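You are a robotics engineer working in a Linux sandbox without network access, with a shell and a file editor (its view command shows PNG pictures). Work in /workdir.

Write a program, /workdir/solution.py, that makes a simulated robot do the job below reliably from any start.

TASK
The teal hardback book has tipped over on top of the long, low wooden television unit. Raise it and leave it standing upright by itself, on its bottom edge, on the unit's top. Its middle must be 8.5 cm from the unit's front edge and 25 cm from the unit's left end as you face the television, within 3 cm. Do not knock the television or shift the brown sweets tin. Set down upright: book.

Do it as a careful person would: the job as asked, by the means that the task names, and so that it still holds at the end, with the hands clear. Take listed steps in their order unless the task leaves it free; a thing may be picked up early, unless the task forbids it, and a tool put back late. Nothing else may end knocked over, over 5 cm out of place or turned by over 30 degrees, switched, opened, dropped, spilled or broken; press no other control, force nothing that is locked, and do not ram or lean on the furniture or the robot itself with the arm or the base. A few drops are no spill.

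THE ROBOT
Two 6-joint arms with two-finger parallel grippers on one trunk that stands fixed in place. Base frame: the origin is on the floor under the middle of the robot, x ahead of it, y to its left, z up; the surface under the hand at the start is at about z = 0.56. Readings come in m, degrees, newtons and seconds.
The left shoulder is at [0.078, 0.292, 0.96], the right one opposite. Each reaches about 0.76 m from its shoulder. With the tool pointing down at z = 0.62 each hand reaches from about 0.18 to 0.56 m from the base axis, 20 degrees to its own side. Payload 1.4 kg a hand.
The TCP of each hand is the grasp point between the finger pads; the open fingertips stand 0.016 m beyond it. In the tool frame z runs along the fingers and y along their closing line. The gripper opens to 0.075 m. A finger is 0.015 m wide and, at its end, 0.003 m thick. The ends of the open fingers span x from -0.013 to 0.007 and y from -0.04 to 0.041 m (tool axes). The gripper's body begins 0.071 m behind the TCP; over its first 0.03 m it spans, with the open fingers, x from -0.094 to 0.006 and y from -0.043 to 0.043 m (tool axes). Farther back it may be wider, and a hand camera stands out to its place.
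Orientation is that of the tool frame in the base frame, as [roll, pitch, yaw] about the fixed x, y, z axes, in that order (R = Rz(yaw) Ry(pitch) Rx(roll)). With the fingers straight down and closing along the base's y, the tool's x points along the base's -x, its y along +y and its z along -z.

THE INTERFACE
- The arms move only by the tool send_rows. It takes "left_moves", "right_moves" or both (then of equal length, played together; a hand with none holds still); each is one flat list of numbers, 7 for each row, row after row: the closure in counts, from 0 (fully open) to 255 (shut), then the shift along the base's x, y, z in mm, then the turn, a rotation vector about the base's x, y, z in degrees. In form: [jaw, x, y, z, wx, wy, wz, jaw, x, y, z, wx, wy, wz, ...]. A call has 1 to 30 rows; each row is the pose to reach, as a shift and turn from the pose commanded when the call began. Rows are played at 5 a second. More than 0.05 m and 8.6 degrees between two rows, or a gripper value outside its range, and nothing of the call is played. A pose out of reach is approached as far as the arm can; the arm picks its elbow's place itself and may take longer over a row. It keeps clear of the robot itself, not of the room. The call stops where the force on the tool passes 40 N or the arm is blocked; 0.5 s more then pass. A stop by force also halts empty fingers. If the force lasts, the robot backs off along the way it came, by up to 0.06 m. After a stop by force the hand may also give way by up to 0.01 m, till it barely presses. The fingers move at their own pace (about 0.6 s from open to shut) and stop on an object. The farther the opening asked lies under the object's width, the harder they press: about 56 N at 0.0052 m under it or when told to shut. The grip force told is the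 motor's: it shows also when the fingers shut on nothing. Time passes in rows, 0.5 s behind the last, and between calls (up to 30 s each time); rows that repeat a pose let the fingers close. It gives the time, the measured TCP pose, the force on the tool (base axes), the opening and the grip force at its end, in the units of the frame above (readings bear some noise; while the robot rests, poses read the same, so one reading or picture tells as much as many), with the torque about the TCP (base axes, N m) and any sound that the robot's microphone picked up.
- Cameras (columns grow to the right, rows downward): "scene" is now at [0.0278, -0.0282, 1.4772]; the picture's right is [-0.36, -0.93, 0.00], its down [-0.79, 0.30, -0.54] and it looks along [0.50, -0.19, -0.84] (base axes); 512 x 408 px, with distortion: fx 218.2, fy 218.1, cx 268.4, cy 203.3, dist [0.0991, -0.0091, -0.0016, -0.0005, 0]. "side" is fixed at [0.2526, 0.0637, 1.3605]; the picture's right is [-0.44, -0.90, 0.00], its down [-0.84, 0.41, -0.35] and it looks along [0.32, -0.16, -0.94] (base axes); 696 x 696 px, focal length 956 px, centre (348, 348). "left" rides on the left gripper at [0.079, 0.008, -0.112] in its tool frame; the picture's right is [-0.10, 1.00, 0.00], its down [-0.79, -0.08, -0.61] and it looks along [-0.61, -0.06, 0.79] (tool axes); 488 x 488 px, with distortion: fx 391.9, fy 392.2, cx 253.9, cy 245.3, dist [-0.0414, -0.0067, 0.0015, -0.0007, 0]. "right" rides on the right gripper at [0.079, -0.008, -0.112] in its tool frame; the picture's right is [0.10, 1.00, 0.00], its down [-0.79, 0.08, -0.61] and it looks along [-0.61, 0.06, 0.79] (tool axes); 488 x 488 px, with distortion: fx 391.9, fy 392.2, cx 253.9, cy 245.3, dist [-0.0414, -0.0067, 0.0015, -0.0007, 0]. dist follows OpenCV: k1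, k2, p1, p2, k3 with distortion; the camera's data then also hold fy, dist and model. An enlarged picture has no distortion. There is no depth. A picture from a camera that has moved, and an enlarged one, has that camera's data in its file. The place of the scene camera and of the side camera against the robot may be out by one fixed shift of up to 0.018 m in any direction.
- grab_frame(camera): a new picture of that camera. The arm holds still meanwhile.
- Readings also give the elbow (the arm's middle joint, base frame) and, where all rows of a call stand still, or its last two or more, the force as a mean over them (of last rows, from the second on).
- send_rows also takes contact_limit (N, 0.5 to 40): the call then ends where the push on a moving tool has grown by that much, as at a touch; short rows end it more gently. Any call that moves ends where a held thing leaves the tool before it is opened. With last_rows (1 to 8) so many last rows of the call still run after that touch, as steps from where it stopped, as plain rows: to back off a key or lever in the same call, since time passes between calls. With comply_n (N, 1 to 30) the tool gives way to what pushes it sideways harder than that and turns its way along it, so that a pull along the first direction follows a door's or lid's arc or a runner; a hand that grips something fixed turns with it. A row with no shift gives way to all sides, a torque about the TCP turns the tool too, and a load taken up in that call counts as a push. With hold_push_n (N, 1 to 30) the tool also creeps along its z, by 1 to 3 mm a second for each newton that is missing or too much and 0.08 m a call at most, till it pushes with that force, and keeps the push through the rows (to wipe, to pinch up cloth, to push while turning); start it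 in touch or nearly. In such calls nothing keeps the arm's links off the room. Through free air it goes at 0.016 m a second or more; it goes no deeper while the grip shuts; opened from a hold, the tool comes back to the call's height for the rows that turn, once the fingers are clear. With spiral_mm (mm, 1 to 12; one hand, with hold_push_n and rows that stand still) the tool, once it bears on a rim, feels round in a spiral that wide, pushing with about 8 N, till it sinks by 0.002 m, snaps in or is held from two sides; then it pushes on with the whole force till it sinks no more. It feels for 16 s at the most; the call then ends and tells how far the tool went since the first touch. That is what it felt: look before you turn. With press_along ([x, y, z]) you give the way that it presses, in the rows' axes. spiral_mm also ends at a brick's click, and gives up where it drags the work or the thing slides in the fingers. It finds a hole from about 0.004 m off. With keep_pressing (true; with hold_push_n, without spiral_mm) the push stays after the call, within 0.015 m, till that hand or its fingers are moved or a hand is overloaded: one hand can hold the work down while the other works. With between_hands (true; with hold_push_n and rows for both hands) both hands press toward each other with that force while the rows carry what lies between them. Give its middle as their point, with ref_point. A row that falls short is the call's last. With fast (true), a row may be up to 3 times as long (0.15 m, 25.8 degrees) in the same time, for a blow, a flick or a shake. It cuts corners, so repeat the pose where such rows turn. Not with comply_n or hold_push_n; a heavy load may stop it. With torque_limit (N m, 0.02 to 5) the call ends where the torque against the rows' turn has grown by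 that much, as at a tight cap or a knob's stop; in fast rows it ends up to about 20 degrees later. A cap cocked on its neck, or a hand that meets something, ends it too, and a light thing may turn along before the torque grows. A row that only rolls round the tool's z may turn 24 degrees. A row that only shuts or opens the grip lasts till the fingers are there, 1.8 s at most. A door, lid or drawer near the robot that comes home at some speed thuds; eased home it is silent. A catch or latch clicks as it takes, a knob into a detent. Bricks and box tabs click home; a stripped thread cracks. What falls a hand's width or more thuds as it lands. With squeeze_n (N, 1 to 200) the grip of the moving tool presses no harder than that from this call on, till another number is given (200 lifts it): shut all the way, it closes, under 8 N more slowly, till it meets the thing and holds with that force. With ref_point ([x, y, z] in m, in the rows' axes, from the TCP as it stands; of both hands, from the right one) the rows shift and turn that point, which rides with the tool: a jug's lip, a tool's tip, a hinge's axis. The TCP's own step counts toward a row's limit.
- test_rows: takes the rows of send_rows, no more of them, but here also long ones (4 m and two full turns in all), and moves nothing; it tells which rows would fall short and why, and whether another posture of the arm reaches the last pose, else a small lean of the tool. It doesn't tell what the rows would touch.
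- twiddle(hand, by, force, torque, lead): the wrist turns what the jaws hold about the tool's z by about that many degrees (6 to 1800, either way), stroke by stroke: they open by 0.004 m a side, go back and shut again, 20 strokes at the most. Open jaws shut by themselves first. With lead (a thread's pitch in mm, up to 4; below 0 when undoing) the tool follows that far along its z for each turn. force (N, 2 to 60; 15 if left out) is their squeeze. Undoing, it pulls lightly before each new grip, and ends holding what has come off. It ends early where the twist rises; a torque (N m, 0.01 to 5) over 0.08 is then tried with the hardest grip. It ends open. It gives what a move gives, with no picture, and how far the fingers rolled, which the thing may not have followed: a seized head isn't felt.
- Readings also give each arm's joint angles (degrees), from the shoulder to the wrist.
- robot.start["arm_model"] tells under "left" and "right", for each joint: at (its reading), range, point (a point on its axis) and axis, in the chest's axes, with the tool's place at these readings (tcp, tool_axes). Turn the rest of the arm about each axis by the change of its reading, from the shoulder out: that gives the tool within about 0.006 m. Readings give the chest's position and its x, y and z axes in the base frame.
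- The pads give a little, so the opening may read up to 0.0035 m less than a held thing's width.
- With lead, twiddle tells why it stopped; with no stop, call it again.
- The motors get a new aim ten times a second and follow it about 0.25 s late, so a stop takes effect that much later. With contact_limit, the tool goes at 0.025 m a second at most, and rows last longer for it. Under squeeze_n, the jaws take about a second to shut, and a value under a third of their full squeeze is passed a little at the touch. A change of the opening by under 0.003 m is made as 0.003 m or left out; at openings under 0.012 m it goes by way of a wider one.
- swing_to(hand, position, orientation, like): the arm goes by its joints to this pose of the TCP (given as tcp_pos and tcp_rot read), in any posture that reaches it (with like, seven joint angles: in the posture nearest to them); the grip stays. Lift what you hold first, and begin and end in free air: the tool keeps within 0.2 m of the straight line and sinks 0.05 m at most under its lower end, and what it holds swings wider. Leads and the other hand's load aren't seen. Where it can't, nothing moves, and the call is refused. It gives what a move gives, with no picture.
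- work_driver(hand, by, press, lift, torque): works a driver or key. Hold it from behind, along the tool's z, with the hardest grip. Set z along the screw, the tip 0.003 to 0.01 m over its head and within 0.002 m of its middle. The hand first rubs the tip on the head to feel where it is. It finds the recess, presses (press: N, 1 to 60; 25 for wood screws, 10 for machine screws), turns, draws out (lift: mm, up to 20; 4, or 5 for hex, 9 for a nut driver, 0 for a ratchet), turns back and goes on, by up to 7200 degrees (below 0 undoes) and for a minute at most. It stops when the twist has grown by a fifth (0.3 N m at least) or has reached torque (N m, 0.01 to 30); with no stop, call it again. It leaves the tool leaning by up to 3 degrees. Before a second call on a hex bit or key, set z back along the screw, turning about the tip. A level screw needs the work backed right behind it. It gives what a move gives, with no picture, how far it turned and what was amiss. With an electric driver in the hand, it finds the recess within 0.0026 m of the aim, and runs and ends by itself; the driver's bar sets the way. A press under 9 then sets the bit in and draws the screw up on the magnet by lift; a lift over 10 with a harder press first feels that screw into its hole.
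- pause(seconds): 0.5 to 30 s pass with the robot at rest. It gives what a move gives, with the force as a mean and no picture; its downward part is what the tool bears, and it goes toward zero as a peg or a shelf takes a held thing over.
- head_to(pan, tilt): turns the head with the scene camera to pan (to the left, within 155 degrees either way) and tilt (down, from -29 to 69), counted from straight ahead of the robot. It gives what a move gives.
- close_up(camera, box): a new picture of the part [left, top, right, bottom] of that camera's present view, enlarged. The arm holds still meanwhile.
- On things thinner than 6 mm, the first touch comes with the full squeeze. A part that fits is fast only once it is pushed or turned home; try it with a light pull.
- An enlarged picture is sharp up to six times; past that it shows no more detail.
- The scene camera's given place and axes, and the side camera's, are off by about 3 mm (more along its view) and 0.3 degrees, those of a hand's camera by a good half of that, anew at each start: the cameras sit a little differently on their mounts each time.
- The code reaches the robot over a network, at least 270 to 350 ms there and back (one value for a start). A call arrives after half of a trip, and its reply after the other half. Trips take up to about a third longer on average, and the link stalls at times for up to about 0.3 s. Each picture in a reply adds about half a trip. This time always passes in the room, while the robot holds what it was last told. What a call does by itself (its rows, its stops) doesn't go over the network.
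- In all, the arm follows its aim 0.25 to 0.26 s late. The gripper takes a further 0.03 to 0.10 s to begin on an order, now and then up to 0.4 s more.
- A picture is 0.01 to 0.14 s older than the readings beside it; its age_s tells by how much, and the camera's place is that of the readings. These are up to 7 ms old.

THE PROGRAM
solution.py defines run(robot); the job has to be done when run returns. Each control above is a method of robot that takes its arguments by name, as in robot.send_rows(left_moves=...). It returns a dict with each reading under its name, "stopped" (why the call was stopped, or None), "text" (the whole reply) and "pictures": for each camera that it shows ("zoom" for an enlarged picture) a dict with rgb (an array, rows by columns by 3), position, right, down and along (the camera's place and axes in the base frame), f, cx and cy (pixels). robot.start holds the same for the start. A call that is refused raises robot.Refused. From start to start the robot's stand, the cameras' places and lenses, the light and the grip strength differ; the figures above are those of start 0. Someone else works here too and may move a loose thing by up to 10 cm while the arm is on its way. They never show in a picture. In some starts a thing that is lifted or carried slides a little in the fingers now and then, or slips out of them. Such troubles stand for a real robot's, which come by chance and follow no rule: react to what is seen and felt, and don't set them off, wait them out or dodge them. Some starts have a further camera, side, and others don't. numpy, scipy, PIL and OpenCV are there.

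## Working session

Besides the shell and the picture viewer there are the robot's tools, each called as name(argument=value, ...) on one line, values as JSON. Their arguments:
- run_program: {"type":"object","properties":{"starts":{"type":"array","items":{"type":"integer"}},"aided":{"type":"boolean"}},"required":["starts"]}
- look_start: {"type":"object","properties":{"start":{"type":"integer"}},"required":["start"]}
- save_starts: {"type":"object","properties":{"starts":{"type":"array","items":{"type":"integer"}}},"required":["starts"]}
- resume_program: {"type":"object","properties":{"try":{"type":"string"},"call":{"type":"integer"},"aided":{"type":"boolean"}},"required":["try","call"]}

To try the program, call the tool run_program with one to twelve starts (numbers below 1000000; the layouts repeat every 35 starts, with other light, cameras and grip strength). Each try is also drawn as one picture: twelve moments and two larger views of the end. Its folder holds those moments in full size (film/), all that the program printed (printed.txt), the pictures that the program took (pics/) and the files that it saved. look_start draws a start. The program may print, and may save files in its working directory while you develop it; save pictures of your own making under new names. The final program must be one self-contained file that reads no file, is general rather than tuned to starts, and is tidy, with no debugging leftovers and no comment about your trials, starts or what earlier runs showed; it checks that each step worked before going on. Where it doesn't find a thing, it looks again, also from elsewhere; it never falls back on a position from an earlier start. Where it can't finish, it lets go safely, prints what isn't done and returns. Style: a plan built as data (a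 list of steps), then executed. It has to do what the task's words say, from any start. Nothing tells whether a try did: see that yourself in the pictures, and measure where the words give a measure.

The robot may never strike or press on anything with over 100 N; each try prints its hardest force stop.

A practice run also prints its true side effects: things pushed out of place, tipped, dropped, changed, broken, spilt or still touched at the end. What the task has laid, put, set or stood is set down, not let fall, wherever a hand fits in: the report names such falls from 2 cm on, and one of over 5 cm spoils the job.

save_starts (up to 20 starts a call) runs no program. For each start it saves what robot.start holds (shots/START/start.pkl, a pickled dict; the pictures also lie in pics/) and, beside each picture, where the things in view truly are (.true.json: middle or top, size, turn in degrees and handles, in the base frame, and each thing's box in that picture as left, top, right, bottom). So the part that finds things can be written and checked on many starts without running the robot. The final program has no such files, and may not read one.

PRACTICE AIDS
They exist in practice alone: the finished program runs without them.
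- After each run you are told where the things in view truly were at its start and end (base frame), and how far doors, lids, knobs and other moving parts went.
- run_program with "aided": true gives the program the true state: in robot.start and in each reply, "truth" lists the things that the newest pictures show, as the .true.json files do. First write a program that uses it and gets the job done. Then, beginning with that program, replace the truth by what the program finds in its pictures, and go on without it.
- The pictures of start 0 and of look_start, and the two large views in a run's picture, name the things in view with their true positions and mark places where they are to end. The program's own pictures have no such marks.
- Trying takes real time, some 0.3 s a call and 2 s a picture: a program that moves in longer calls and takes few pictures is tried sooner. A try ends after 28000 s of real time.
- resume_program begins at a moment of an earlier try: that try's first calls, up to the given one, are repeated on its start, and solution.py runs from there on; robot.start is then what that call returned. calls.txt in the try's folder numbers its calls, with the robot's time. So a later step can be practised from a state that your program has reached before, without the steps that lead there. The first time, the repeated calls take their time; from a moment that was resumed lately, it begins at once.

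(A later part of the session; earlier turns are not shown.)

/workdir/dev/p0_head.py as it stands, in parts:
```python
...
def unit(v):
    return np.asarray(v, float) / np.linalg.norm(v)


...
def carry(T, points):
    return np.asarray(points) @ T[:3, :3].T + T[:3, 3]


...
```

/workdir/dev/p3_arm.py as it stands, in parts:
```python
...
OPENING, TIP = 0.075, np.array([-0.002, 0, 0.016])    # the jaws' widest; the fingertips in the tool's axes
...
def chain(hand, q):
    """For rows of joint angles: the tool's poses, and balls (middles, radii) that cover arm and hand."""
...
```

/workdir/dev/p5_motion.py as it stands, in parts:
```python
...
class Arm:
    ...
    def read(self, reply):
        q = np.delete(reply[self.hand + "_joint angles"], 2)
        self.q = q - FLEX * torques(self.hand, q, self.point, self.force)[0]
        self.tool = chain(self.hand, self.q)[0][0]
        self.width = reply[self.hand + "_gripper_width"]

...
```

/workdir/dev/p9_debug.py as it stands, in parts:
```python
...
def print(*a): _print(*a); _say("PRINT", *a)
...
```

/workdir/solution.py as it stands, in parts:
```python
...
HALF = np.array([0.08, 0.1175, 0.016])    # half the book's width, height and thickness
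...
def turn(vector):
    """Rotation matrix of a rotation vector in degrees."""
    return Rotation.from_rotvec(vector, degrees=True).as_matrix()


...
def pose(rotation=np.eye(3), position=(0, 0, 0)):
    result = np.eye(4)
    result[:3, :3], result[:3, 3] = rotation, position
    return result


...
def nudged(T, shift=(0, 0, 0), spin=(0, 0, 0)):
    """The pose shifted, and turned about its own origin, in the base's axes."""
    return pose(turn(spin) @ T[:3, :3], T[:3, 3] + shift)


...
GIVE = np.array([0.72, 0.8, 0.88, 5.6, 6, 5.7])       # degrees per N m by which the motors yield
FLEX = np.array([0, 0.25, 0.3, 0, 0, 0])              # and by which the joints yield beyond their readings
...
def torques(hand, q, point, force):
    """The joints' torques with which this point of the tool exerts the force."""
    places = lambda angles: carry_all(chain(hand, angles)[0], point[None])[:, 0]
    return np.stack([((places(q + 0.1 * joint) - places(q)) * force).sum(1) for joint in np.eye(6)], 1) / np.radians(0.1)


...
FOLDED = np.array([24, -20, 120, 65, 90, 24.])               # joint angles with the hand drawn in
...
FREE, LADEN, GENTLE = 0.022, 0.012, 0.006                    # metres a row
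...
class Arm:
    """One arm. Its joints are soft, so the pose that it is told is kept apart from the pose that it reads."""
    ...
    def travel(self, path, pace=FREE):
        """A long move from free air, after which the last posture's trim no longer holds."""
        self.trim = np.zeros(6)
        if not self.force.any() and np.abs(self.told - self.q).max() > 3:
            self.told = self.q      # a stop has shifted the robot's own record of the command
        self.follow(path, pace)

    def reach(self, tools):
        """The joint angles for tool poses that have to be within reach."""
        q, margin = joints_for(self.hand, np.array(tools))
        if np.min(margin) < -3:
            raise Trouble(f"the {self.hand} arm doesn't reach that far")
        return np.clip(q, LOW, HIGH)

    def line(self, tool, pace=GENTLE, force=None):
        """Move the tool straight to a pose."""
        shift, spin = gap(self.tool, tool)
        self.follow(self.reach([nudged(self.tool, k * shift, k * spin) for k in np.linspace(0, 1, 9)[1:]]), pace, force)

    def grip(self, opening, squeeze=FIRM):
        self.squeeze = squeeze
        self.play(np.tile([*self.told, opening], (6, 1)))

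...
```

```bash
cd /workdir/runs; ls 028_start108; sed -n 60,72p 028_start108/calls.txt | cut -c1-400; grep -l "passed its limit" */trace.txt; echo; cut -c1-240 028_start117/trace.txt | head -70
```

```text
calls.txt
film
film.png
log.pkl
pics
printed.txt
solution.py
trace.txt
60 174.2 s send_rows
61 177.5 s send_rows
62 177.9 s close_up
63 180.5 s send_rows
64 182.2 s send_rows
65 183.9 s send_rows
66 185.8 s send_rows
67 188.4 s send_rows
68 190.0 s send_rows
69 192.3 s send_rows
70 199.2 s send_rows
71 205.3 s send_rows
72 207.8 s send_rows
011_start0/trace.txt
020_start16/trace.txt
028_start108/trace.txt

* fold the arms out of the view (call 0)
     #2 l q[ 23.8 -14.6  65.3 -10.1  90.   24.3] e[-0.2  0.4  0.3 -0.1  0.   0.3] mm[ 5.7 -1.7 -3.3] deg0.6 w74.9 F[0. 0. 0.] R[ 0  1 -6]
     #4 r q[ 23.9 -14.4  64.6  -9.5  90.5  24.2] e[-0.1  0.6 -0.4  0.5  0.5  0.2] mm[ 5.7  0.5 -1.9] deg0.9 w74.9 F[0. 0. 0.] R[-1 -2 -6]
* find the book and the furniture (call 4)
   #10 measure c[164.  111.5  41. ] up[-18.4   0.3 -71.6] yaw-0 low0.0 sup[0.98, 1.0] TRUE [0.652, -0.041, 0.6] yaw38.0 tilt90 z[0.56, 0.641]
   room [705.5 133.9 554.3] depth 0.422 tv [391.3 195.1] tin [ 32.  108.5 142.  191.5]
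* bring the hand to the book (call 10)
     #12 l q[ 10.6  80.6  98.3 -67.7  50.7  52.1] e[-0.  -0.1  0.3 -0.  -0.  -0. ] mm[-0.8  0.3  0.1] deg0.1 w74.9 F[0. 0. 0.] R[ 1 -1  3]
   #13 check_unmoved c[164.  111.5  41. ] up[-18.4   0.3 -71.6] yaw-0 low0.0 sup[0.98, 1.0] TRUE [0.652, -0.041, 0.6] yaw38.0 tilt90 z[0.56, 0.641] tin [0.746, -0.024, 0.577]
   #14 sight shift[ 5.5 12.2  0.8] twist[-1.   1.8  1.1] sup[0.86, 0.94]
     #15 l q[  5.6  93.5  74.6 -55.9  45.5  47.8] e[-0.  -0.1  0.1 -0.3  0.   0.2] mm[0.8 0.1 1.7] deg0.2 w74.9 F[0. 0. 0.] R[-4  0  4]
   #16 sight shift[ 8.1 10.6  4.7] twist[-4.7 -0.6 -0.3] sup[0.83, 0.58]
     #17 l q[  7.4  91.5  73.6 -48.2  49.8  45.3] e[-0.2  0.6 -0.3 -0.2 -0.3 -0. ] mm[-1.5  1.3 -3.3] deg0.2 w74.9 F[0. 0. 0.] R[ 0  1 -2]
     #18 l q[  7.5  90.9  73.9 -47.5  50.   45.3] e[-0.1 -0.   0.   0.5 -0.1 -0. ] mm[-1.   0.6 -1.1] deg0.5 w74.9 F[0. 0. 0.] R[ 3  0 -4]
   grasp left at[-48.  100.9   0. ] slant6 way1 skew[-15.  -0.   5.] depth33 yaw40 lean20 cost33.4
* put the fingers round the book (call 18)
   #19 check_unmoved c[164.  111.5  41. ] up[-18.4   0.3 -71.6] yaw-0 low0.0 sup[0.98, 1.0] TRUE [0.652, -0.041, 0.6] yaw38.0 tilt90 z[0.56, 0.641] tin [0.746, -0.024, 0.577]
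     #20 l q[ 11.6  99.2  52.5 -36.7  53.6  47.5] e[-0.  -0.6  0.2  0.  -0.1 -0.1] mm[ 2.4 -0.3  5.2] deg0.5 w74.9 F[0. 0. 0.] R[-6  2  5]
     #21 l q[ 11.6  99.7  52.2 -36.7  53.9  47.7] e[-0.  -0.1 -0.1  0.   0.2  0.1] mm[1.7 0.4 1.7] deg0.3 w74.9 F[0. 0. 0.] R[-5  2  5]
* take hold of the book (call 21)
     #22 l q[ 11.5 100.2  52.  -35.9  53.7  49.1] e[-0.1  0.4 -0.3  0.8 -0.   1.5] mm[-1.9  1.2 -3.4] deg2.2 w46.5 F[0. 0. 0.] R[-2  2  2]
     #23 l q[ 14.   85.5  70.3 -41.1  55.3  50. ] e[-0.1  0.6 -0.4 -0.4 -0.6  1. ] mm[-1.1  0.1 -1.7] deg1.1 w32.7 F[0.  0.  3.5] R[-1  1 -4]
     #24 l q[ 14.   85.4  70.5 -41.2  55.4  49.9] e[-0.1  0.5 -0.2 -0.5 -0.5  0.9] mm[-1.2  0.4 -1.7] deg0.9 w32.7 F[0.  0.  3.5] R[ 3 -1 -9]
* lift the book (call 24)
   #25 watch c[175.4 124.8  70.5] up[-23.5  14.  -62.3] yaw-2 low-3.8 sup[0.95, 1.0] TRUE [0.648, -0.059, 0.636] yaw72.0 tilt75 z[0.56, 0.712] tin [0.746, -0.024, 0.577] held [-42.9 108.   -4.4] [-4.   0.1  2.3]
     #26 l q[ 14.1  80.5  74.7 -38.9  55.8  49.5] e[ 0.1  0.7 -0.4  1.3  0.4 -0.4] mm[-3.2  0.8 -9.7] deg1.6 w32.0 F[0. 0. 7.] R[  4  -1 -12]
     #27 l q[ 13.9  79.9  75.3 -39.3  55.8  49.6] e[-0.1  0.1  0.2  0.9  0.4 -0.3] mm[-2.   2.6 -5.8] deg1.3 w32.0 F[0. 0. 7.] R[  7  -1 -15]
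   #28 watch c[172.4 124.9  92.5] up[-24.1  17.2 -59.7] yaw-2 low11.2 sup[0.95, 1.0] TRUE [0.65, -0.057, 0.659] yaw77.0 tilt72 z[0.576, 0.742] tin [0.746, -0.024, 0.577] held [-40.3 111.6   2.8] [-1.5  0.5  1.5]
     #29 l q[ 14.   77.2  77.5 -39.   55.8  49.5] e[ 0.1  0.3 -0.  -0.5 -0.  -0.1] mm[-0.9 -0.8 -2.1] deg0.3 w32.0 F[0. 0. 7.] R[  6  -1 -13]
   #30 watch c[172.1 124.1 104.5] up[-24.7  17.2 -59.2] yaw-2 low22.6 sup[0.93, 1.0] TRUE [0.649, -0.057, 0.672] yaw77.0 tilt72 z[0.588, 0.755] tin [0.746, -0.024, 0.577] held [-39.9 111.5   0.5] [-1.3  0.5  1.2]
* carry the book over its place (call 30)
     #32 l q[ 33.7  45.6  90.2  22.3  92.6 108.7] e[-0.2  0.7 -0.   0.9  0.3 -0.4] mm[-3.3  4.9 -7.9] deg1.7 w32.0 F[0. 0. 7.] R[  1   1 -11]
   grasp left at[-48.  100.9   0. ] slant6 way1 skew[-15.  -0.   5.] depth33 yaw40 lean24 cost33.4
* set the book down (call 32)
   #33 watch c[288.3  55.  140.9] up[ -0.5  67.7 -22.3] yaw41 low25.4 sup[0.74, 1.0] TRUE [0.515, -0.074, 0.704] yaw169.0 tilt22 z[0.588, 0.82] tin [0.746, -0.024, 0.577] held [-49.3 104.6  14.6] [-1.   0.5  2.4]
     #34 l q[ 33.4  47.1  95.6  14.   92.7 107.1] e[ 0.2 -0.2 -0.3  0.9  0.5 -0.3] mm[-1.   0.5  1.3] deg0.7 w32.0 F[0. 0. 7.] R[ 0  0 -5]
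     #35 l q[ 33.   46.5  95.6  13.7  91.9 107.1] e[-0.2 -1.3 -0.3  1.1 -0.3 -0.3] mm[ 2.5 -0.3 10.7] deg0.5 w32.0 F[0. 0. 0.] R[-3  2  8]
   #36 watch c[287.2  51.8 114.6] up[  1.8  63.2 -26.7] yaw39 low0.0 sup[0.7, 0.96] TRUE [0.508, -0.066, 0.674] yaw168.0 tilt23 z[0.56, 0.789] tin [0.746, -0.024, 0.577] held [-46.2 113.    6.3] [-3.4 -1.2  1.9]
     #37 l q[ 33.   44.6  94.9  17.9  92.6 107.1] e[-0.2  0.6 -0.3  0.8  0.4 -0.3] mm[-0.8  4.3 -5.5] deg1.2 w32.0 F[0. 0. 7.] R[  3  -2 -11]
     #38 l q[ 32.9  43.1  97.6  16.8  92.7 107.1] e[-0.   0.7 -0.6  1.1  0.6  0. ] mm[-0.8  3.2 -5. ] deg1.4 w32.0 F[0. 0. 7.] R[  7  -4 -10]
     #39 l q[ 32.9  45.7  98.4  13.   92.6 106.9] e[-0.  -0.2 -0.5  1.4  0.5 -0.2] mm[-0.5  2.5  0.7] deg1.0 w32.0 F[0. 0. 7.] R[ 1  0 -4]
     #40 l q[ 32.6  45.   98.7  12.1  91.8 106.9] e[-0.3 -1.3 -0.2  1.  -0.3 -0.2] mm[ 2.9  0.8 10.2] deg0.5 w32.0 F[0. 0. 0.] R[0 2 8]
   #41 watch c[286.5  42.1 114.4] up[  1.7  63.4 -26.6] yaw39 low-0.1 sup[0.72, 0.97] TRUE [0.503, -0.058, 0.674] yaw168.0 tilt23 z[0.56, 0.789] tin [0.746, -0.024, 0.577] held [-46.2 112.7   7. ] [-3.2 -1.1  1.9]
* let go of the book (call 41)
     #43 l q[ 29.5  64.1  55.9  36.1  90.2 103.8] e[ 0.1 -0.3  0.5  0.2 -0.3 -0.1] mm[-3.3 -0.9  0. ] deg0.6 w53.5 F[0. 0. 0.] R[-12   6   2]
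     #44 l q[ 29.4  64.6  54.8  36.2  90.3 104. ] e[ 0.   0.2 -0.6  0.3 -0.2  0.1] mm[ 0.7 -1.5  1.4] deg0.2 w53.5 F[0. 0. 0.] R[-8  2  2]
   #45 find_again c[255.   75.3 117.9] up[ 0.8 86.   3.9] yaw40 low-1.5 sup[0.89, 1.0] TRUE [0.557, -0.07, 0.678] yaw168.0 tilt4 z[0.56, 0.797] tin [0.746, -0.024, 0.577] held [-46.2 112.7   7. ] [-3.2 -1.1  1.9]
     #46 l q[ 29.9  61.5  62.2  32.4  90.7 104.7] e[-0.3  0.7 -0.1 -0.1  0.1 -0. ] mm[ 0.8  3.2 -6.3] deg0.6 w53.1 F[0. 0. 0.] R[ 7 -3 -2]
   #47 find_again c[259.8  69.5 116.8] up[ 0.7 89.3  0. ] yaw40 low-1.7 sup[0.9, 1.0] TRUE [0.549, -0.068, 0.677] yaw168.0 tilt0 z[0.56, 0.795] tin [0.746, -0.024, 0.577] held [-46.2 112.7   7. ] [-3.2 -1.1  1.9]
     #48 l q[ 29.9  61.5  62.2  32.5  90.7 104.9] e[-0.3  0.7 -0.1  0.   0.1  0.2] mm[ 0.6  3.4 -6.4] deg0.8 w74.9 F[0. 0. 0.] R[ 7 -2 -2]
* withdraw the hand (call 48)
     #49 l q[ 29.9  61.5  62.5  32.4  90.8 104.9] e[ 0.  -0.   0.3 -0.1  0.1  0. ] mm[-0.9  0.8 -1.7] deg0.2 w74.9 F[0. 0. 0.] R[ 1 -1 -1]
     #50 l q[ 29.8  51.6  70.2  34.8  90.8 104.9] e[-0.2  0.3  0.2 -0.3 -0.  -0.1] mm[ 0.5  1.7 -3.5] deg0.2 w74.9 F[0. 0. 0.] R[ 9 -7 -1]
     #52 l q[ 24.  -15.4  64.9 -10.1  90.   23.9] e[ 0.  -0.4 -0.1 -0.1  0.  -0.1] mm[-4.7  2.2  2.7] deg0.6 w74.9 F[0. 0. 0.] R[ 0 -1  1]
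     #53 l q[ 24.  -15.3  64.9 -10.1  90.1  23.9] e[ 0.  -0.3 -0.1 -0.1  0.1 -0.1] mm[-3.6  2.   2.3] deg0.5 w74.9 F[0. 0. 0.] R[ 0 -2 -2]
* find the book and the furniture (call 53)
   #59 measure c[260.5  68.6 118.1] up[ 0.4 89.5  0.2] yaw40 low-0.0 sup[0.97, 1.0] TRUE [0.549, -0.068, 0.677] yaw168.0 tilt0 z[0.56, 0.795]
   room [713.6 144.5 559. ] depth 0.422 tv [391.3 195.1] tin [ 32.  106.5 142.  189.5]
* bring the hand to the book (call 59)
     #61 r q[ 26.1  39.7  82.7  35.2  70.5 -46.9] e[-0.1 -0.1  0.2  0.5  0.2 -0.2] mm[-2.  -2.3 -1.2] deg0.6 w74.9 F[0. 0. 0.] R[-4 -2  1]
   #62 check_unmoved c[260.5  68.6 118.1] up[ 0.4 89.5  0.2] yaw40 low-0.0 sup[0.82, 1.0] TRUE [0.549, -0.068, 0.677] yaw168.0 tilt0 z[0.56, 0.795] tin [0.746, -0.024, 0.577]
   #63 sight shift[ 6.2 14.   2. ] twist[-0.1 -0.4  0.3] sup[0.77, 1.0]
     #64 r q[ 24.8  56.9  55.2  45.2  70.  -47.5] e[ 0.1 -0.5  1.  -0.7  0.4  0.1] mm[-0.  -0.6  0.5] deg0.5 w74.9 F[0. 0. 0.] R[-8 -2  0]
   #65 sight shift[ 6.6 12.8  4. ] twist[ 0.4 -0.1  0.7] sup[0.95, 1.0]
     #66 r q[ 24.8  57.5  55.9  43.8  70.1 -47.5] e[ 0.  -0.3  0.1 -0.1 -0.2 -0. ] mm[0.2 0.9 2.6] deg0.4 w74.9 F[0. 0. 0.] R[5 3 2]
     #67 r q[ 24.9  58.1  55.3  44.2  70.6 -47.3] e[ 0.1  0.3 -0.5  0.3  0.3  0.2] mm[ 0.1  0.4 -0.4] deg0.3 w74.9 F[0. 0. 0.] R[0 0 1]
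   grasp right at[-24.   92.9   0. ] slant-30 way1 skew[ 5.  0. -0.] depth38 yaw0 lean0 cost3.8
* put the fingers round the book (call 67)
   #68 check_unmoved c[260.5  68.6 118.1] up[ 0.4 89.5  0.2] yaw40 low-0.0 sup[0.91, 1.0] TRUE [0.549, -0.068, 0.677] yaw168.0 tilt0 z[0.56, 0.795] tin [0.746, -0.024, 0.577]
     #69 r q[ 24.8  62.2  60.2  35.2  70.6 -47.4] e[ 0.2 -0.2  0.4 -0.1  0.3  0.2] mm[-1.3  0.2 -0.1] deg0.3 w74.9 F[0. 0. 0.] R[ 0 -1  2]
```

```bash
cd /workdir/dev; cat lib.py | head -40; cat > t23.py <<'EOF'
import re, glob, sys
import numpy as np
sys.path.insert(0,'/workdir')
exec("".join(open(f).read() for f in sorted(glob.glob('/workdir/dev/p[0-6]_*.py'))))
np.set_printoptions(precision=1, suppress=True, linewidth=200)
num=lambda s: np.array([float(x) for x in s.replace(',',' ').split()])
for f in sorted(glob.glob('/workdir/runs/0[12]*/trace.txt')):
    L=open(f).read().split('\n')
    i=0
    while i<len(L):
        if L[i].startswith('* draw'):
            j=i+1; out=[]; last=None; first=None
            for k in range(i,0,-1):
                m=re.search(r'TRUE \[([^\]]*)\]',L[k])
                if m: last=num(m.group(1)); break
            z=last[2] if last is not None else 0
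            tip=None
            while j<len(L) and not L[j].startswith('*'):
                m=re.search(r'#\d+ ([lr]) q\[([^\]]*)\].* w([\d.]+) F\[([^\]]*)\](?: R\[([^\]]*)\])?',L[j])
                if m:
                    hand='left' if m.group(1)=='l' else 'right'
                    T=chain(hand,num(m.group(2)))[0][0]; F=num(m.group(4))
                    p=carry(T,TIP)
                    if np.hypot(*F[:2])>1:
                        way=unit([*F[:2],0])
                        if first is None: first="%s y.way %.2f x.way %.2f z.way %.2f F%s"%(hand[0],T[:3,1]@way,T[:3,0]@way,T[:3,2]@way,F)
                        out.append("tip%.0f(R%.0f)"%((p-tip)@way*1000, np.linalg.norm(num(m.group(5))) if m.group(5) else 0))
                    tip=p
                m=re.search(r'TRUE \[([^\]]*)\]',L[j])
                if m and last is not None:
                    c=num(m.group(1)); out.append("b%.0f"%(np.linalg.norm(c-last)*1000)); last=c
                if '!! call' in L[j]: out.append("STOP")
                j+=1
            print(f.split('/')[-2], "z%.3f"%z, first, " ".join(out))
            i=j
        else: i+=1
EOF
python3 t23.py
```

```text
import glob,pickle,time,sys,warnings
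warnings.simplefilter('ignore')
exec(''.join(open(f).read() for f in sorted(glob.glob('/workdir/dev/p[0-8]_*.py'))))
import kin
np.set_printoptions(precision=3,suppress=True,linewidth=220)
th=np.radians(18.5); _w=np.array([np.cos(th),0,-np.sin(th)]); _h=np.array([0,-1.,0]); BK=pose(np.c_[_w,_h,np.cross(_w,_h)],[.164,.111,.04])
def true_room(s):
    O,U=kin.unit_frame(s); F=pose(U,O-.01*U[:,1])
    return Room(F,.42,np.array([.395,.195]),np.array([[.03,.115],[.135,.195]])),F@BK
def describe(g,book,room):
    z=g.held[:3,2]; sk=turn_of(inverse(g.held)@g.entry)
    return f"{g.hand[0]} x{g.held[0,3]*1000:4.0f} slant{np.degrees(np.arctan2(z[0],-z[1])):4.0f} way{g.held[2,1]:3.0f} skew{sk[0]:4.0f}{sk[2]:4.0f} depth{1000*(HALF[1]-carry(g.held,TIP)[1]):3.0f} hc{hold_cost(g.held):3.0f} room{jaw_room(g.entry[None],book,room)[1][0]*1000:3.0f} pick{min(joints_for(g.hand,book@g.entry)[1],joints_for(g.hand,book@backed_out(g.entry))[1]):3.0f} yaw{g.yaw:4.0f} lean{g.lean:3.0f} place{joints_for(g.hand,letting_go(placed(room,g.yaw,g.lean),g.lean,g.held))[1]:3.0f} cost{g.cost:5.1f}"
def load(run):
    L=pickle.load(open(glob.glob(f'/workdir/runs/{run}*/log.pkl')[0],'rb'))
    for l in L: l['pic']['rgb']=cv2.imdecode(l['pic']['rgb'],1)
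    return L
def view_of(l):
    return View(l['pic'],grey_gains(l['pic']['rgb'][-110:])) if l['cam'] in('left','right') else View(l['pic'],l['gains'],l['shift'])
WAYS=holds()
EYE=np.array([.03,0,1.48])
def placings_for(room): return {h:placing_costs(h,room,EYE,WAYS) for h in('left','right')}
def flat(room,x,y,yaw=0,up=-1):
    return room.frame@pose(turn(yaw*Z)@(turn(180*X) if up<0 else turn(180*Z)),[x,y,HALF[2]])
011_start0 z0.576 r y.way 0.61 x.way 0.74 z.way -0.29 F[ -4.4   5.4 -15. ] tip8(R0) b0 tip27(R0) b24 tip32(R0) b27 tip33(R0) b26 STOP tip46(R0) STOP
011_start12 z0.576 r y.way -0.08 x.way 0.91 z.way -0.40 F[ -4.4   5.5 -15. ] tip9(R0) b0 tip28(R0) b22 tip34(R0) b29 tip28(R0) b23 tip92(R0) b691
014_start12 z0.576 r y.way 0.93 x.way 0.31 z.way -0.21 F[ -5.    6.3 -15. ] tip37(R0) b24 tip29(R0) b25 tip33(R0) b29 tip3(R0) b1 tip14(R0) b11
015_start0 z0.576 r y.way 0.43 x.way 0.84 z.way -0.33 F[ -5.    6.2 -15. ] tip41(R0) b10 tip22(R0) b11 tip31(R0) b18
015_start0 z0.576 r y.way 0.63 x.way 0.75 z.way -0.20 F[ -5.    6.2 -15. ] tip39(R0) b9 tip14(R0) b0
015_start0 z0.576 r y.way 0.13 x.way -0.99 z.way -0.02 F[ -5.    6.2 -15. ] tip39(R0) b7 tip27(R0) b18 tip19(R0) b12
016_start0 z0.576 r y.way 0.96 x.way 0.24 z.way -0.16 F[ -5.    6.2 -15. ] tip42(R16) b14 tip14(R19) b1
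017_start0 z0.576 None STOP
018_start12 z0.576 None STOP
020_start18 z0.576 r y.way -0.22 x.way 0.93 z.way -0.30 F[ -6.2   6.1 -20.1] tip37(R24) b22 tip62(R22) b57
024_start16 z0.595 None 
025_start16 z0.595 r y.way -0.20 x.way 0.86 z.way -0.47 F[ -5.8   5.2 -18. ] tip34(R22) b18 tip44(R20) b32 tip3(R25) b1 tip2(R25) b0 tip7(R25) b0
026_start21 z0.600 r y.way 0.10 x.way 0.98 z.way -0.16 F[ -4.9   6.2 -18.4] tip8(R24) b3 tip35(R21) b31
026_start23 z0.600 r y.way 0.10 x.way 0.97 z.way -0.23 F[ -5.1   6.3 -18.7] tip7(R25) b3 tip34(R23) b29
026_start25 z0.594 r y.way 0.13 x.way -0.98 z.way 0.14 F[ -5.9   7.5 -22. ] tip41(R28) b12 tip23(R30) b1 tip6(R33) b0
026_start25 z0.594 r y.way -0.08 x.way 0.97 z.way -0.22 F[ -5.9   7.5 -22. ] tip36(R28) b1 tip9(R34) b1 tip36(R32) b23
026_start26 z0.576 r y.way 0.14 x.way -0.98 z.way -0.10 F[ -6.    7.4 -22. ] tip39(R26) b24 tip44(R27) b39 tip38(R27) b33
026_start28 z0.600 r y.way -0.46 x.way 0.88 z.way -0.14 F[ -5.6   6.8 -20.4] tip18(R24) b8 tip22(R24) b18
028_start108 z0.576 r y.way 0.96 x.way 0.26 z.way -0.10 F[  0.1   9.5 -22. ] tip37(R25) b20 tip53(R24) b42 tip37(R26) b23
028_start108 z0.576 None STOP
028_start108 z0.576 None STOP
028_start108 z0.576 r y.way -0.28 x.way 0.96 z.way -0.07 F[  0.1   9.5 -22. ] tip25(R26) b15 tip5(R26) b0 tip18(R23) b11
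028_start133 z0.600 r y.way 0.24 x.way -0.97 z.way -0.05 F[ -6.    7.3 -22. ] tip42(R27) b28 tip45(R25) b38
```

```bash
cd /workdir/dev; cat > e7.py <<'EOF'

def run(robot):
    np.set_printoptions(precision=1, suppress=True, linewidth=200)
    arm = Arm(robot, "right")
    arm.force = np.array([0, 0, -17.6]); arm.read(robot.start); arm.opening = 0
    arm.told = arm.q + (GIVE + FLEX) * torques("right", arm.q, TIP, arm.force)[0]
    play = arm.play
    def slow(rows):
        for row in rows:
            try:
                play(row[None])
            except Trouble as t:
                print(t); return
            r = robot.pause(seconds=0.5)
            print(row[:6], arm.q, carry(arm.tool, TIP) * 1000, r["right_contact_force"], r["right_wrist_torque"], r["right_gripper_width"])
    arm.play = slow
    arm.line(nudged(arm.tool, 0.0267 * Y), LADEN, np.array([0.1, 9.5, -22]))
EOF
cat p[0-6]_*.py e7.py > ../solution.py
```

```text
(no output)
```

resume_program(try="028_start108", call=66, aided=true)

```text
start 108: the program ran to its end; ended at 208 s after 18 calls; force stops 0; side effects: books book5 is still touched; picture: runs/029_start108/film.png
truly, at the start (base frame, m): book middle [0.439, -0.394, 0.6], turned 0.0 degrees; television plug middle [0.302, -0.706, 0.78], turned 180.0 degrees; sweets tin middle [0.523, -0.439, 0.577], turned 90.0 degrees; television cord middle [0.145, -0.654, 0.592]; television middle [-0.148, -0.506, 0.8], turned 180.0 degrees
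truly, at the end (base frame, m): book middle [0.363, -0.361, 0.576], turned -92.0 degrees; television rack top top [0.453, -0.377, 0.56], turned 180.0 degrees; sweets tin middle [0.523, -0.439, 0.577], turned 90.0 degrees; toy cupboard left door middle [0.478, -0.274, 0.332], turned to 0.0 degrees (shut 0.0, open 100.0); toy cupboard right door middle [0.228, -0.273, 0.332], turned to 0.0 degrees (shut 0.0, open 100.0); television cord middle [0.145, -0.654, 0.592]; television plug middle [0.302, -0.706, 0.78], turned 180.0 degrees
truly, parts that move: toy cupboard left door turns from 0 (shut) to 100 (open) degrees: 0 at the start, 0 to 0 on the way, 0 at the end; toy cupboard right door turns from 0 (shut) to 100 (open) degrees: 0 at the start, 0 to 0 on the way, 0 at the end
[-18.6  63.4 126.   -5.2  95.4  87.3] [-18.8  57.4 124.1  -7.5  91.9  87.5] [ 375.8 -369.6  599.5] [1.2, -2.5, 19.8] [0.13, 0.0, 0.05] 0.0
[-17.9  63.4 126.6  -5.1  94.7  87.8] [-18.7  57.3 124.4  -8.   92.   88.1] [ 376.5 -369.6  599.9] [-1.1, -2.9, 20.2] [0.04, -0.11, -0.02] 0.0
[-17.   63.6 127.1  -4.7  93.6  88.3] [-18.5  57.3 124.6  -7.9  92.2  88.7] [ 374.7 -368.4  599.4] [1.0, -5.5, 20.2] [0.07, -0.1, 0.03] 0.0
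[-16.   63.9 127.6  -4.3  92.3  88.9] [-17.9  57.2 124.9  -8.1  92.9  89.5] [ 374.  -367.   599.2] [0.7, -7.6, 23.0] [0.06, -0.01, 0.05] 0.0
[-15.   64.2 128.1  -3.9  91.   89.5] [-17.4  57.1 125.2  -8.4  93.4  90.2] [ 373.9 -365.8  599.2] [0.6, -9.1, 23.2] [-0.1, -0.06, 0.02] 0.0
[-14.   64.5 128.6  -3.5  89.7  90.1] [-16.8  56.9 126.   -9.5  94.1  91. ] [ 373.5 -364.5  599.3] [-0.3, -11.8, 25.4] [-0.01, -0.08, 0.02] 0.0
[-12.9  64.7 129.1  -3.2  88.3  90.8] [-16.   56.9 126.2  -9.4  94.8  92.1] [ 373.  -362.1  598.8] [-0.5, -14.0, 25.3] [-0.02, -0.04, 0.07] 0.0
[-12.1  64.9 129.4  -3.   87.3  91.2] [-15.4  56.8 126.7 -10.1  94.7  92.3] [ 373.  -358.3  599. ] [-0.8, -12.7, 26.1] [-0.14, 0.0, -0.01] 0.0
[-11.7  65.  129.5  -2.9  86.8  91.5] [-15.3  57.1 126.7 -10.1  94.7  92.5] [ 371.2 -357.3  597.4] [-1.1, -13.9, 26.3] [-0.2, -0.06, 0.0] 0.0
```

```bash
cd /workdir/dev; sed -i 's|first="%s y.way|first="down%s "%(-T[2,:3]*100)+"%s y.way|' t23.py; python3 t23.py | cut -c1-200
cat > e7.py <<'EOF'

def run(robot):
    np.set_printoptions(precision=1, suppress=True, linewidth=200)
    arm = Arm(robot, "right")
    def truth():
        r = robot.grab_frame(camera="scene")
        return np.array([t for t in r["truth"] if t["name"] == "book"][0]["centre"])
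    down = np.diag([-1., 1, -1])
    c = truth()
    arm.travel([FOLDED, arm.reach(pose(down, c + 0.1 * Z))])
    for a, b, opening, N in [(0, 0, 0, 12), (20, 0, 0, 12), (-20, 0, 0, 12), (0, 20, 0, 12), (-40, 0, 0, 12), (30, 0, 0, 12), (0, 40, 0, 12), (-25, 25, 0, 12), (0, 0, 0.05, 12), (-20, 0, 0.05, 12)]:
        way = Y if c[1] < -0.39 else -Y
        R = turn(-15 * Z) @ down @ turn(a * Y) @ turn(b * X)
        tool = pose(R, c + HALF[2] * Z + [0.008, -0.005, 0] - R @ TIP)
        try:
            arm.grip(opening)
            arm.line(nudged(tool, 0.03 * Z), FREE)
            arm.line(nudged(tool, -0.004 * Z))
            arm.line(arm.tool, LADEN, -0.4 * N * Z)
            arm.line(arm.tool, LADEN, -0.8 * N * Z)
            t0 = carry(arm.tool, TIP)
            arm.line(nudged(arm.tool, 0.04 * way), LADEN, 0.4 * (N + 7) * way - N * Z)
            r = robot.pause(seconds=0.5)
            c2 = truth()
            print(a, b, opening, N, "down", -arm.tool[2, :3] * 100, "tip", (carry(arm.tool, TIP) - t0) * 1000, "book", (c2 - c) * 1000, r["right_contact_force"])
            c = c2
        except Trouble as t:
            print(a, b, t)
        arm.line(arm.tool, LADEN, force=0 * Z)
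        arm.line(nudged(arm.tool, 0.04 * Z), LADEN)
EOF
cat p[0-6]_*.py e7.py > ../solution.py
```

```text
011_start0 z0.576 down[ 56.3 -32.2  76.1] r y.way 0.61 x.way 0.74 z.way -0.29 F[ -4.4   5.4 -15. ] tip8(R0) b0 tip27(R0) b24 tip32(R0) b27 tip33(R0) b26 STOP tip46(R0) STOP
011_start12 z0.576 down[ 28.6 -57.6  76.6] r y.way -0.08 x.way 0.91 z.way -0.40 F[ -4.4   5.5 -15. ] tip9(R0) b0 tip28(R0) b22 tip34(R0) b29 tip28(R0) b23 tip92(R0) b691
014_start12 z0.576 down[60.7 -2.1 79.4] r y.way 0.93 x.way 0.31 z.way -0.21 F[ -5.    6.3 -15. ] tip37(R0) b24 tip29(R0) b25 tip33(R0) b29 tip3(R0) b1 tip14(R0) b11
015_start0 z0.576 down[ 48.5 -33.8  80.7] r y.way 0.43 x.way 0.84 z.way -0.33 F[ -5.    6.2 -15. ] tip41(R0) b10 tip22(R0) b11 tip31(R0) b18
015_start0 z0.576 down[ 49.6 -33.4  80.2] r y.way 0.63 x.way 0.75 z.way -0.20 F[ -5.    6.2 -15. ] tip39(R0) b9 tip14(R0) b0
015_start0 z0.576 down[ 2.8 36.6 93. ] r y.way 0.13 x.way -0.99 z.way -0.02 F[ -5.    6.2 -15. ] tip39(R0) b7 tip27(R0) b18 tip19(R0) b12
016_start0 z0.576 down[66.3 -3.5 74.8] r y.way 0.96 x.way 0.24 z.way -0.16 F[ -5.    6.2 -15. ] tip42(R16) b14 tip14(R19) b1
017_start0 z0.576 None STOP
018_start12 z0.576 None STOP
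020_start18 z0.576 down[ 16.2 -48.1  86.2] r y.way -0.22 x.way 0.93 z.way -0.30 F[ -6.2   6.1 -20.1] tip37(R24) b22 tip62(R22) b57
024_start16 z0.595 None 
025_start16 z0.595 down[ 30.2 -53.7  78.8] r y.way -0.20 x.way 0.86 z.way -0.47 F[ -5.8   5.2 -18. ] tip34(R22) b18 tip44(R20) b32 tip3(R25) b1 tip2(R25) b0 tip7(R25) b0
026_start21 z0.600 down[ 18.9 -61.2  76.8] r y.way 0.10 x.way 0.98 z.way -0.16 F[ -4.9   6.2 -18.4] tip8(R24) b3 tip35(R21) b31
026_start23 z0.600 down[ 24.6 -58.1  77.6] r y.way 0.10 x.way 0.97 z.way -0.23 F[ -5.1   6.3 -18.7] tip7(R25) b3 tip34(R23) b29
026_start25 z0.594 down[18.9 41.8 88.9] r y.way 0.13 x.way -0.98 z.way 0.14 F[ -5.9   7.5 -22. ] tip41(R28) b12 tip23(R30) b1 tip6(R33) b0
026_start25 z0.594 down[ 17.  -41.   89.6] r y.way -0.08 x.way 0.97 z.way -0.22 F[ -5.9   7.5 -22. ] tip36(R28) b1 tip9(R34) b1 tip36(R32) b23
026_start26 z0.576 down[-3.3 40.7 91.3] r y.way 0.14 x.way -0.98 z.way -0.10 F[ -6.    7.4 -22. ] tip39(R26) b24 tip44(R27) b39 tip38(R27) b33
026_start28 z0.600 down[-11.8 -49.5  86.1] r y.way -0.46 x.way 0.88 z.way -0.14 F[ -5.6   6.8 -20.4] tip18(R24) b8 tip22(R24) b18
028_start108 z0.576 down[13.6  7.1 98.8] r y.way 0.96 x.way 0.26 z.way -0.10 F[  0.1   9.5 -22. ] tip37(R25) b20 tip53(R24) b42 tip37(R26) b23
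028_start108 z0.576 None STOP
028_start108 z0.576 None STOP
028_start108 z0.576 down[  3.4 -11.3  99.3] r y.way -0.28 x.way 0.96 z.way -0.07 F[  0.1   9.5 -22. ] tip25(R26) b15 tip5(R26) b0 tip18(R23) b11
028_start133 z0.600 down[ 2.5 32.2 94.6] r y.way 0.24 x.way -0.97 z.way -0.05 F[ -6.    7.3 -22. ] tip42(R27) b28 tip45(R25) b38
```

resume_program(try="028_start108", call=55, aided=true)

```text
start 108: the program ran to its end; ended at 380 s after 104 calls; force stops 0; side effects: none; picture: runs/030_start108/film.png
truly, at the start (base frame, m): book middle [0.439, -0.394, 0.6], turned 0.0 degrees; television plug middle [0.302, -0.706, 0.78], turned 180.0 degrees; sweets tin middle [0.523, -0.439, 0.577], turned 90.0 degrees; television cord middle [0.145, -0.654, 0.592]; television middle [-0.148, -0.506, 0.8], turned 180.0 degrees
truly, at the end (base frame, m): book middle [0.359, -0.403, 0.576], turned -175.0 degrees; television rack top top [0.453, -0.377, 0.56], turned 180.0 degrees; sweets tin middle [0.523, -0.439, 0.577], turned 90.0 degrees; toy cupboard right door middle [0.228, -0.273, 0.332], turned to 0.0 degrees (shut 0.0, open 100.0); television cord middle [0.145, -0.654, 0.592]; television plug middle [0.302, -0.706, 0.78], turned 180.0 degrees; toy cupboard left door middle [0.478, -0.274, 0.332], turned to 0.0 degrees (shut 0.0, open 100.0)
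truly, parts that move: toy cupboard left door turns from 0 (shut) to 100 (open) degrees: 0 at the start, 0 to 0 on the way, 0 at the end; toy cupboard right door turns from 0 (shut) to 100 (open) degrees: 0 at the start, 0 to 0 on the way, 0 at the end
0 0 0 12 down [ 6.3  0.7 99.8] tip [ -4.  -46.5   0.4] book [ 0. -4.  0.] [-0.7, 7.6, 13.6]
20 0 0 12 down [-27.5   0.7  96.2] tip [ -0.8 -47.3  -0.3] book [ 0. -7.  0.] [0.1, 7.7, 13.1]
-20 0 0 12 down [36.9 -1.  92.9] tip [-10.7 -40.6  -0.4] book [ 0. -2.  0.] [-0.8, 7.3, 13.9]
0 20 0 12 down [ 8.4 32.3 94.3] tip [  4.  -46.3   2.1] book [-1. -9.  0.] [-0.6, 4.6, 11.1]
-40 0 0 12 down [66.3  0.3 74.9] tip [-10.4 -44.4   0.8] book [ 0. -2.  0.] [-3.5, 8.5, 14.4]
30 0 0 12 down [-42.8  -0.   90.4] tip [ -1.2 -48.2  -0.2] book [  0. -12.   0.] [1.1, 6.1, 12.0]
0 40 0 12 down [ 4.8 59.8 80. ] tip [-4.5 44.5 -1.2] book [-2.  9.  0.] [1.6, -6.2, 12.7]
-25 25 0 12 down [45.9 36.8 80.9] tip [ -6.7 -43.6   1.7] book [ -1. -17.   0.] [2.4, 5.2, 12.3]
0 0 0.05 12 down [ 8.5 -2.8 99.6] tip [ 3.  42.8  1.9] book [0. 1. 0.] [2.0, -7.2, 10.4]
-20 0 0.05 12 down [38.4 -1.9 92.3] tip [-7.8 41.4 -0. ] book [0. 1. 0.] [1.0, -7.7, 10.4]
```

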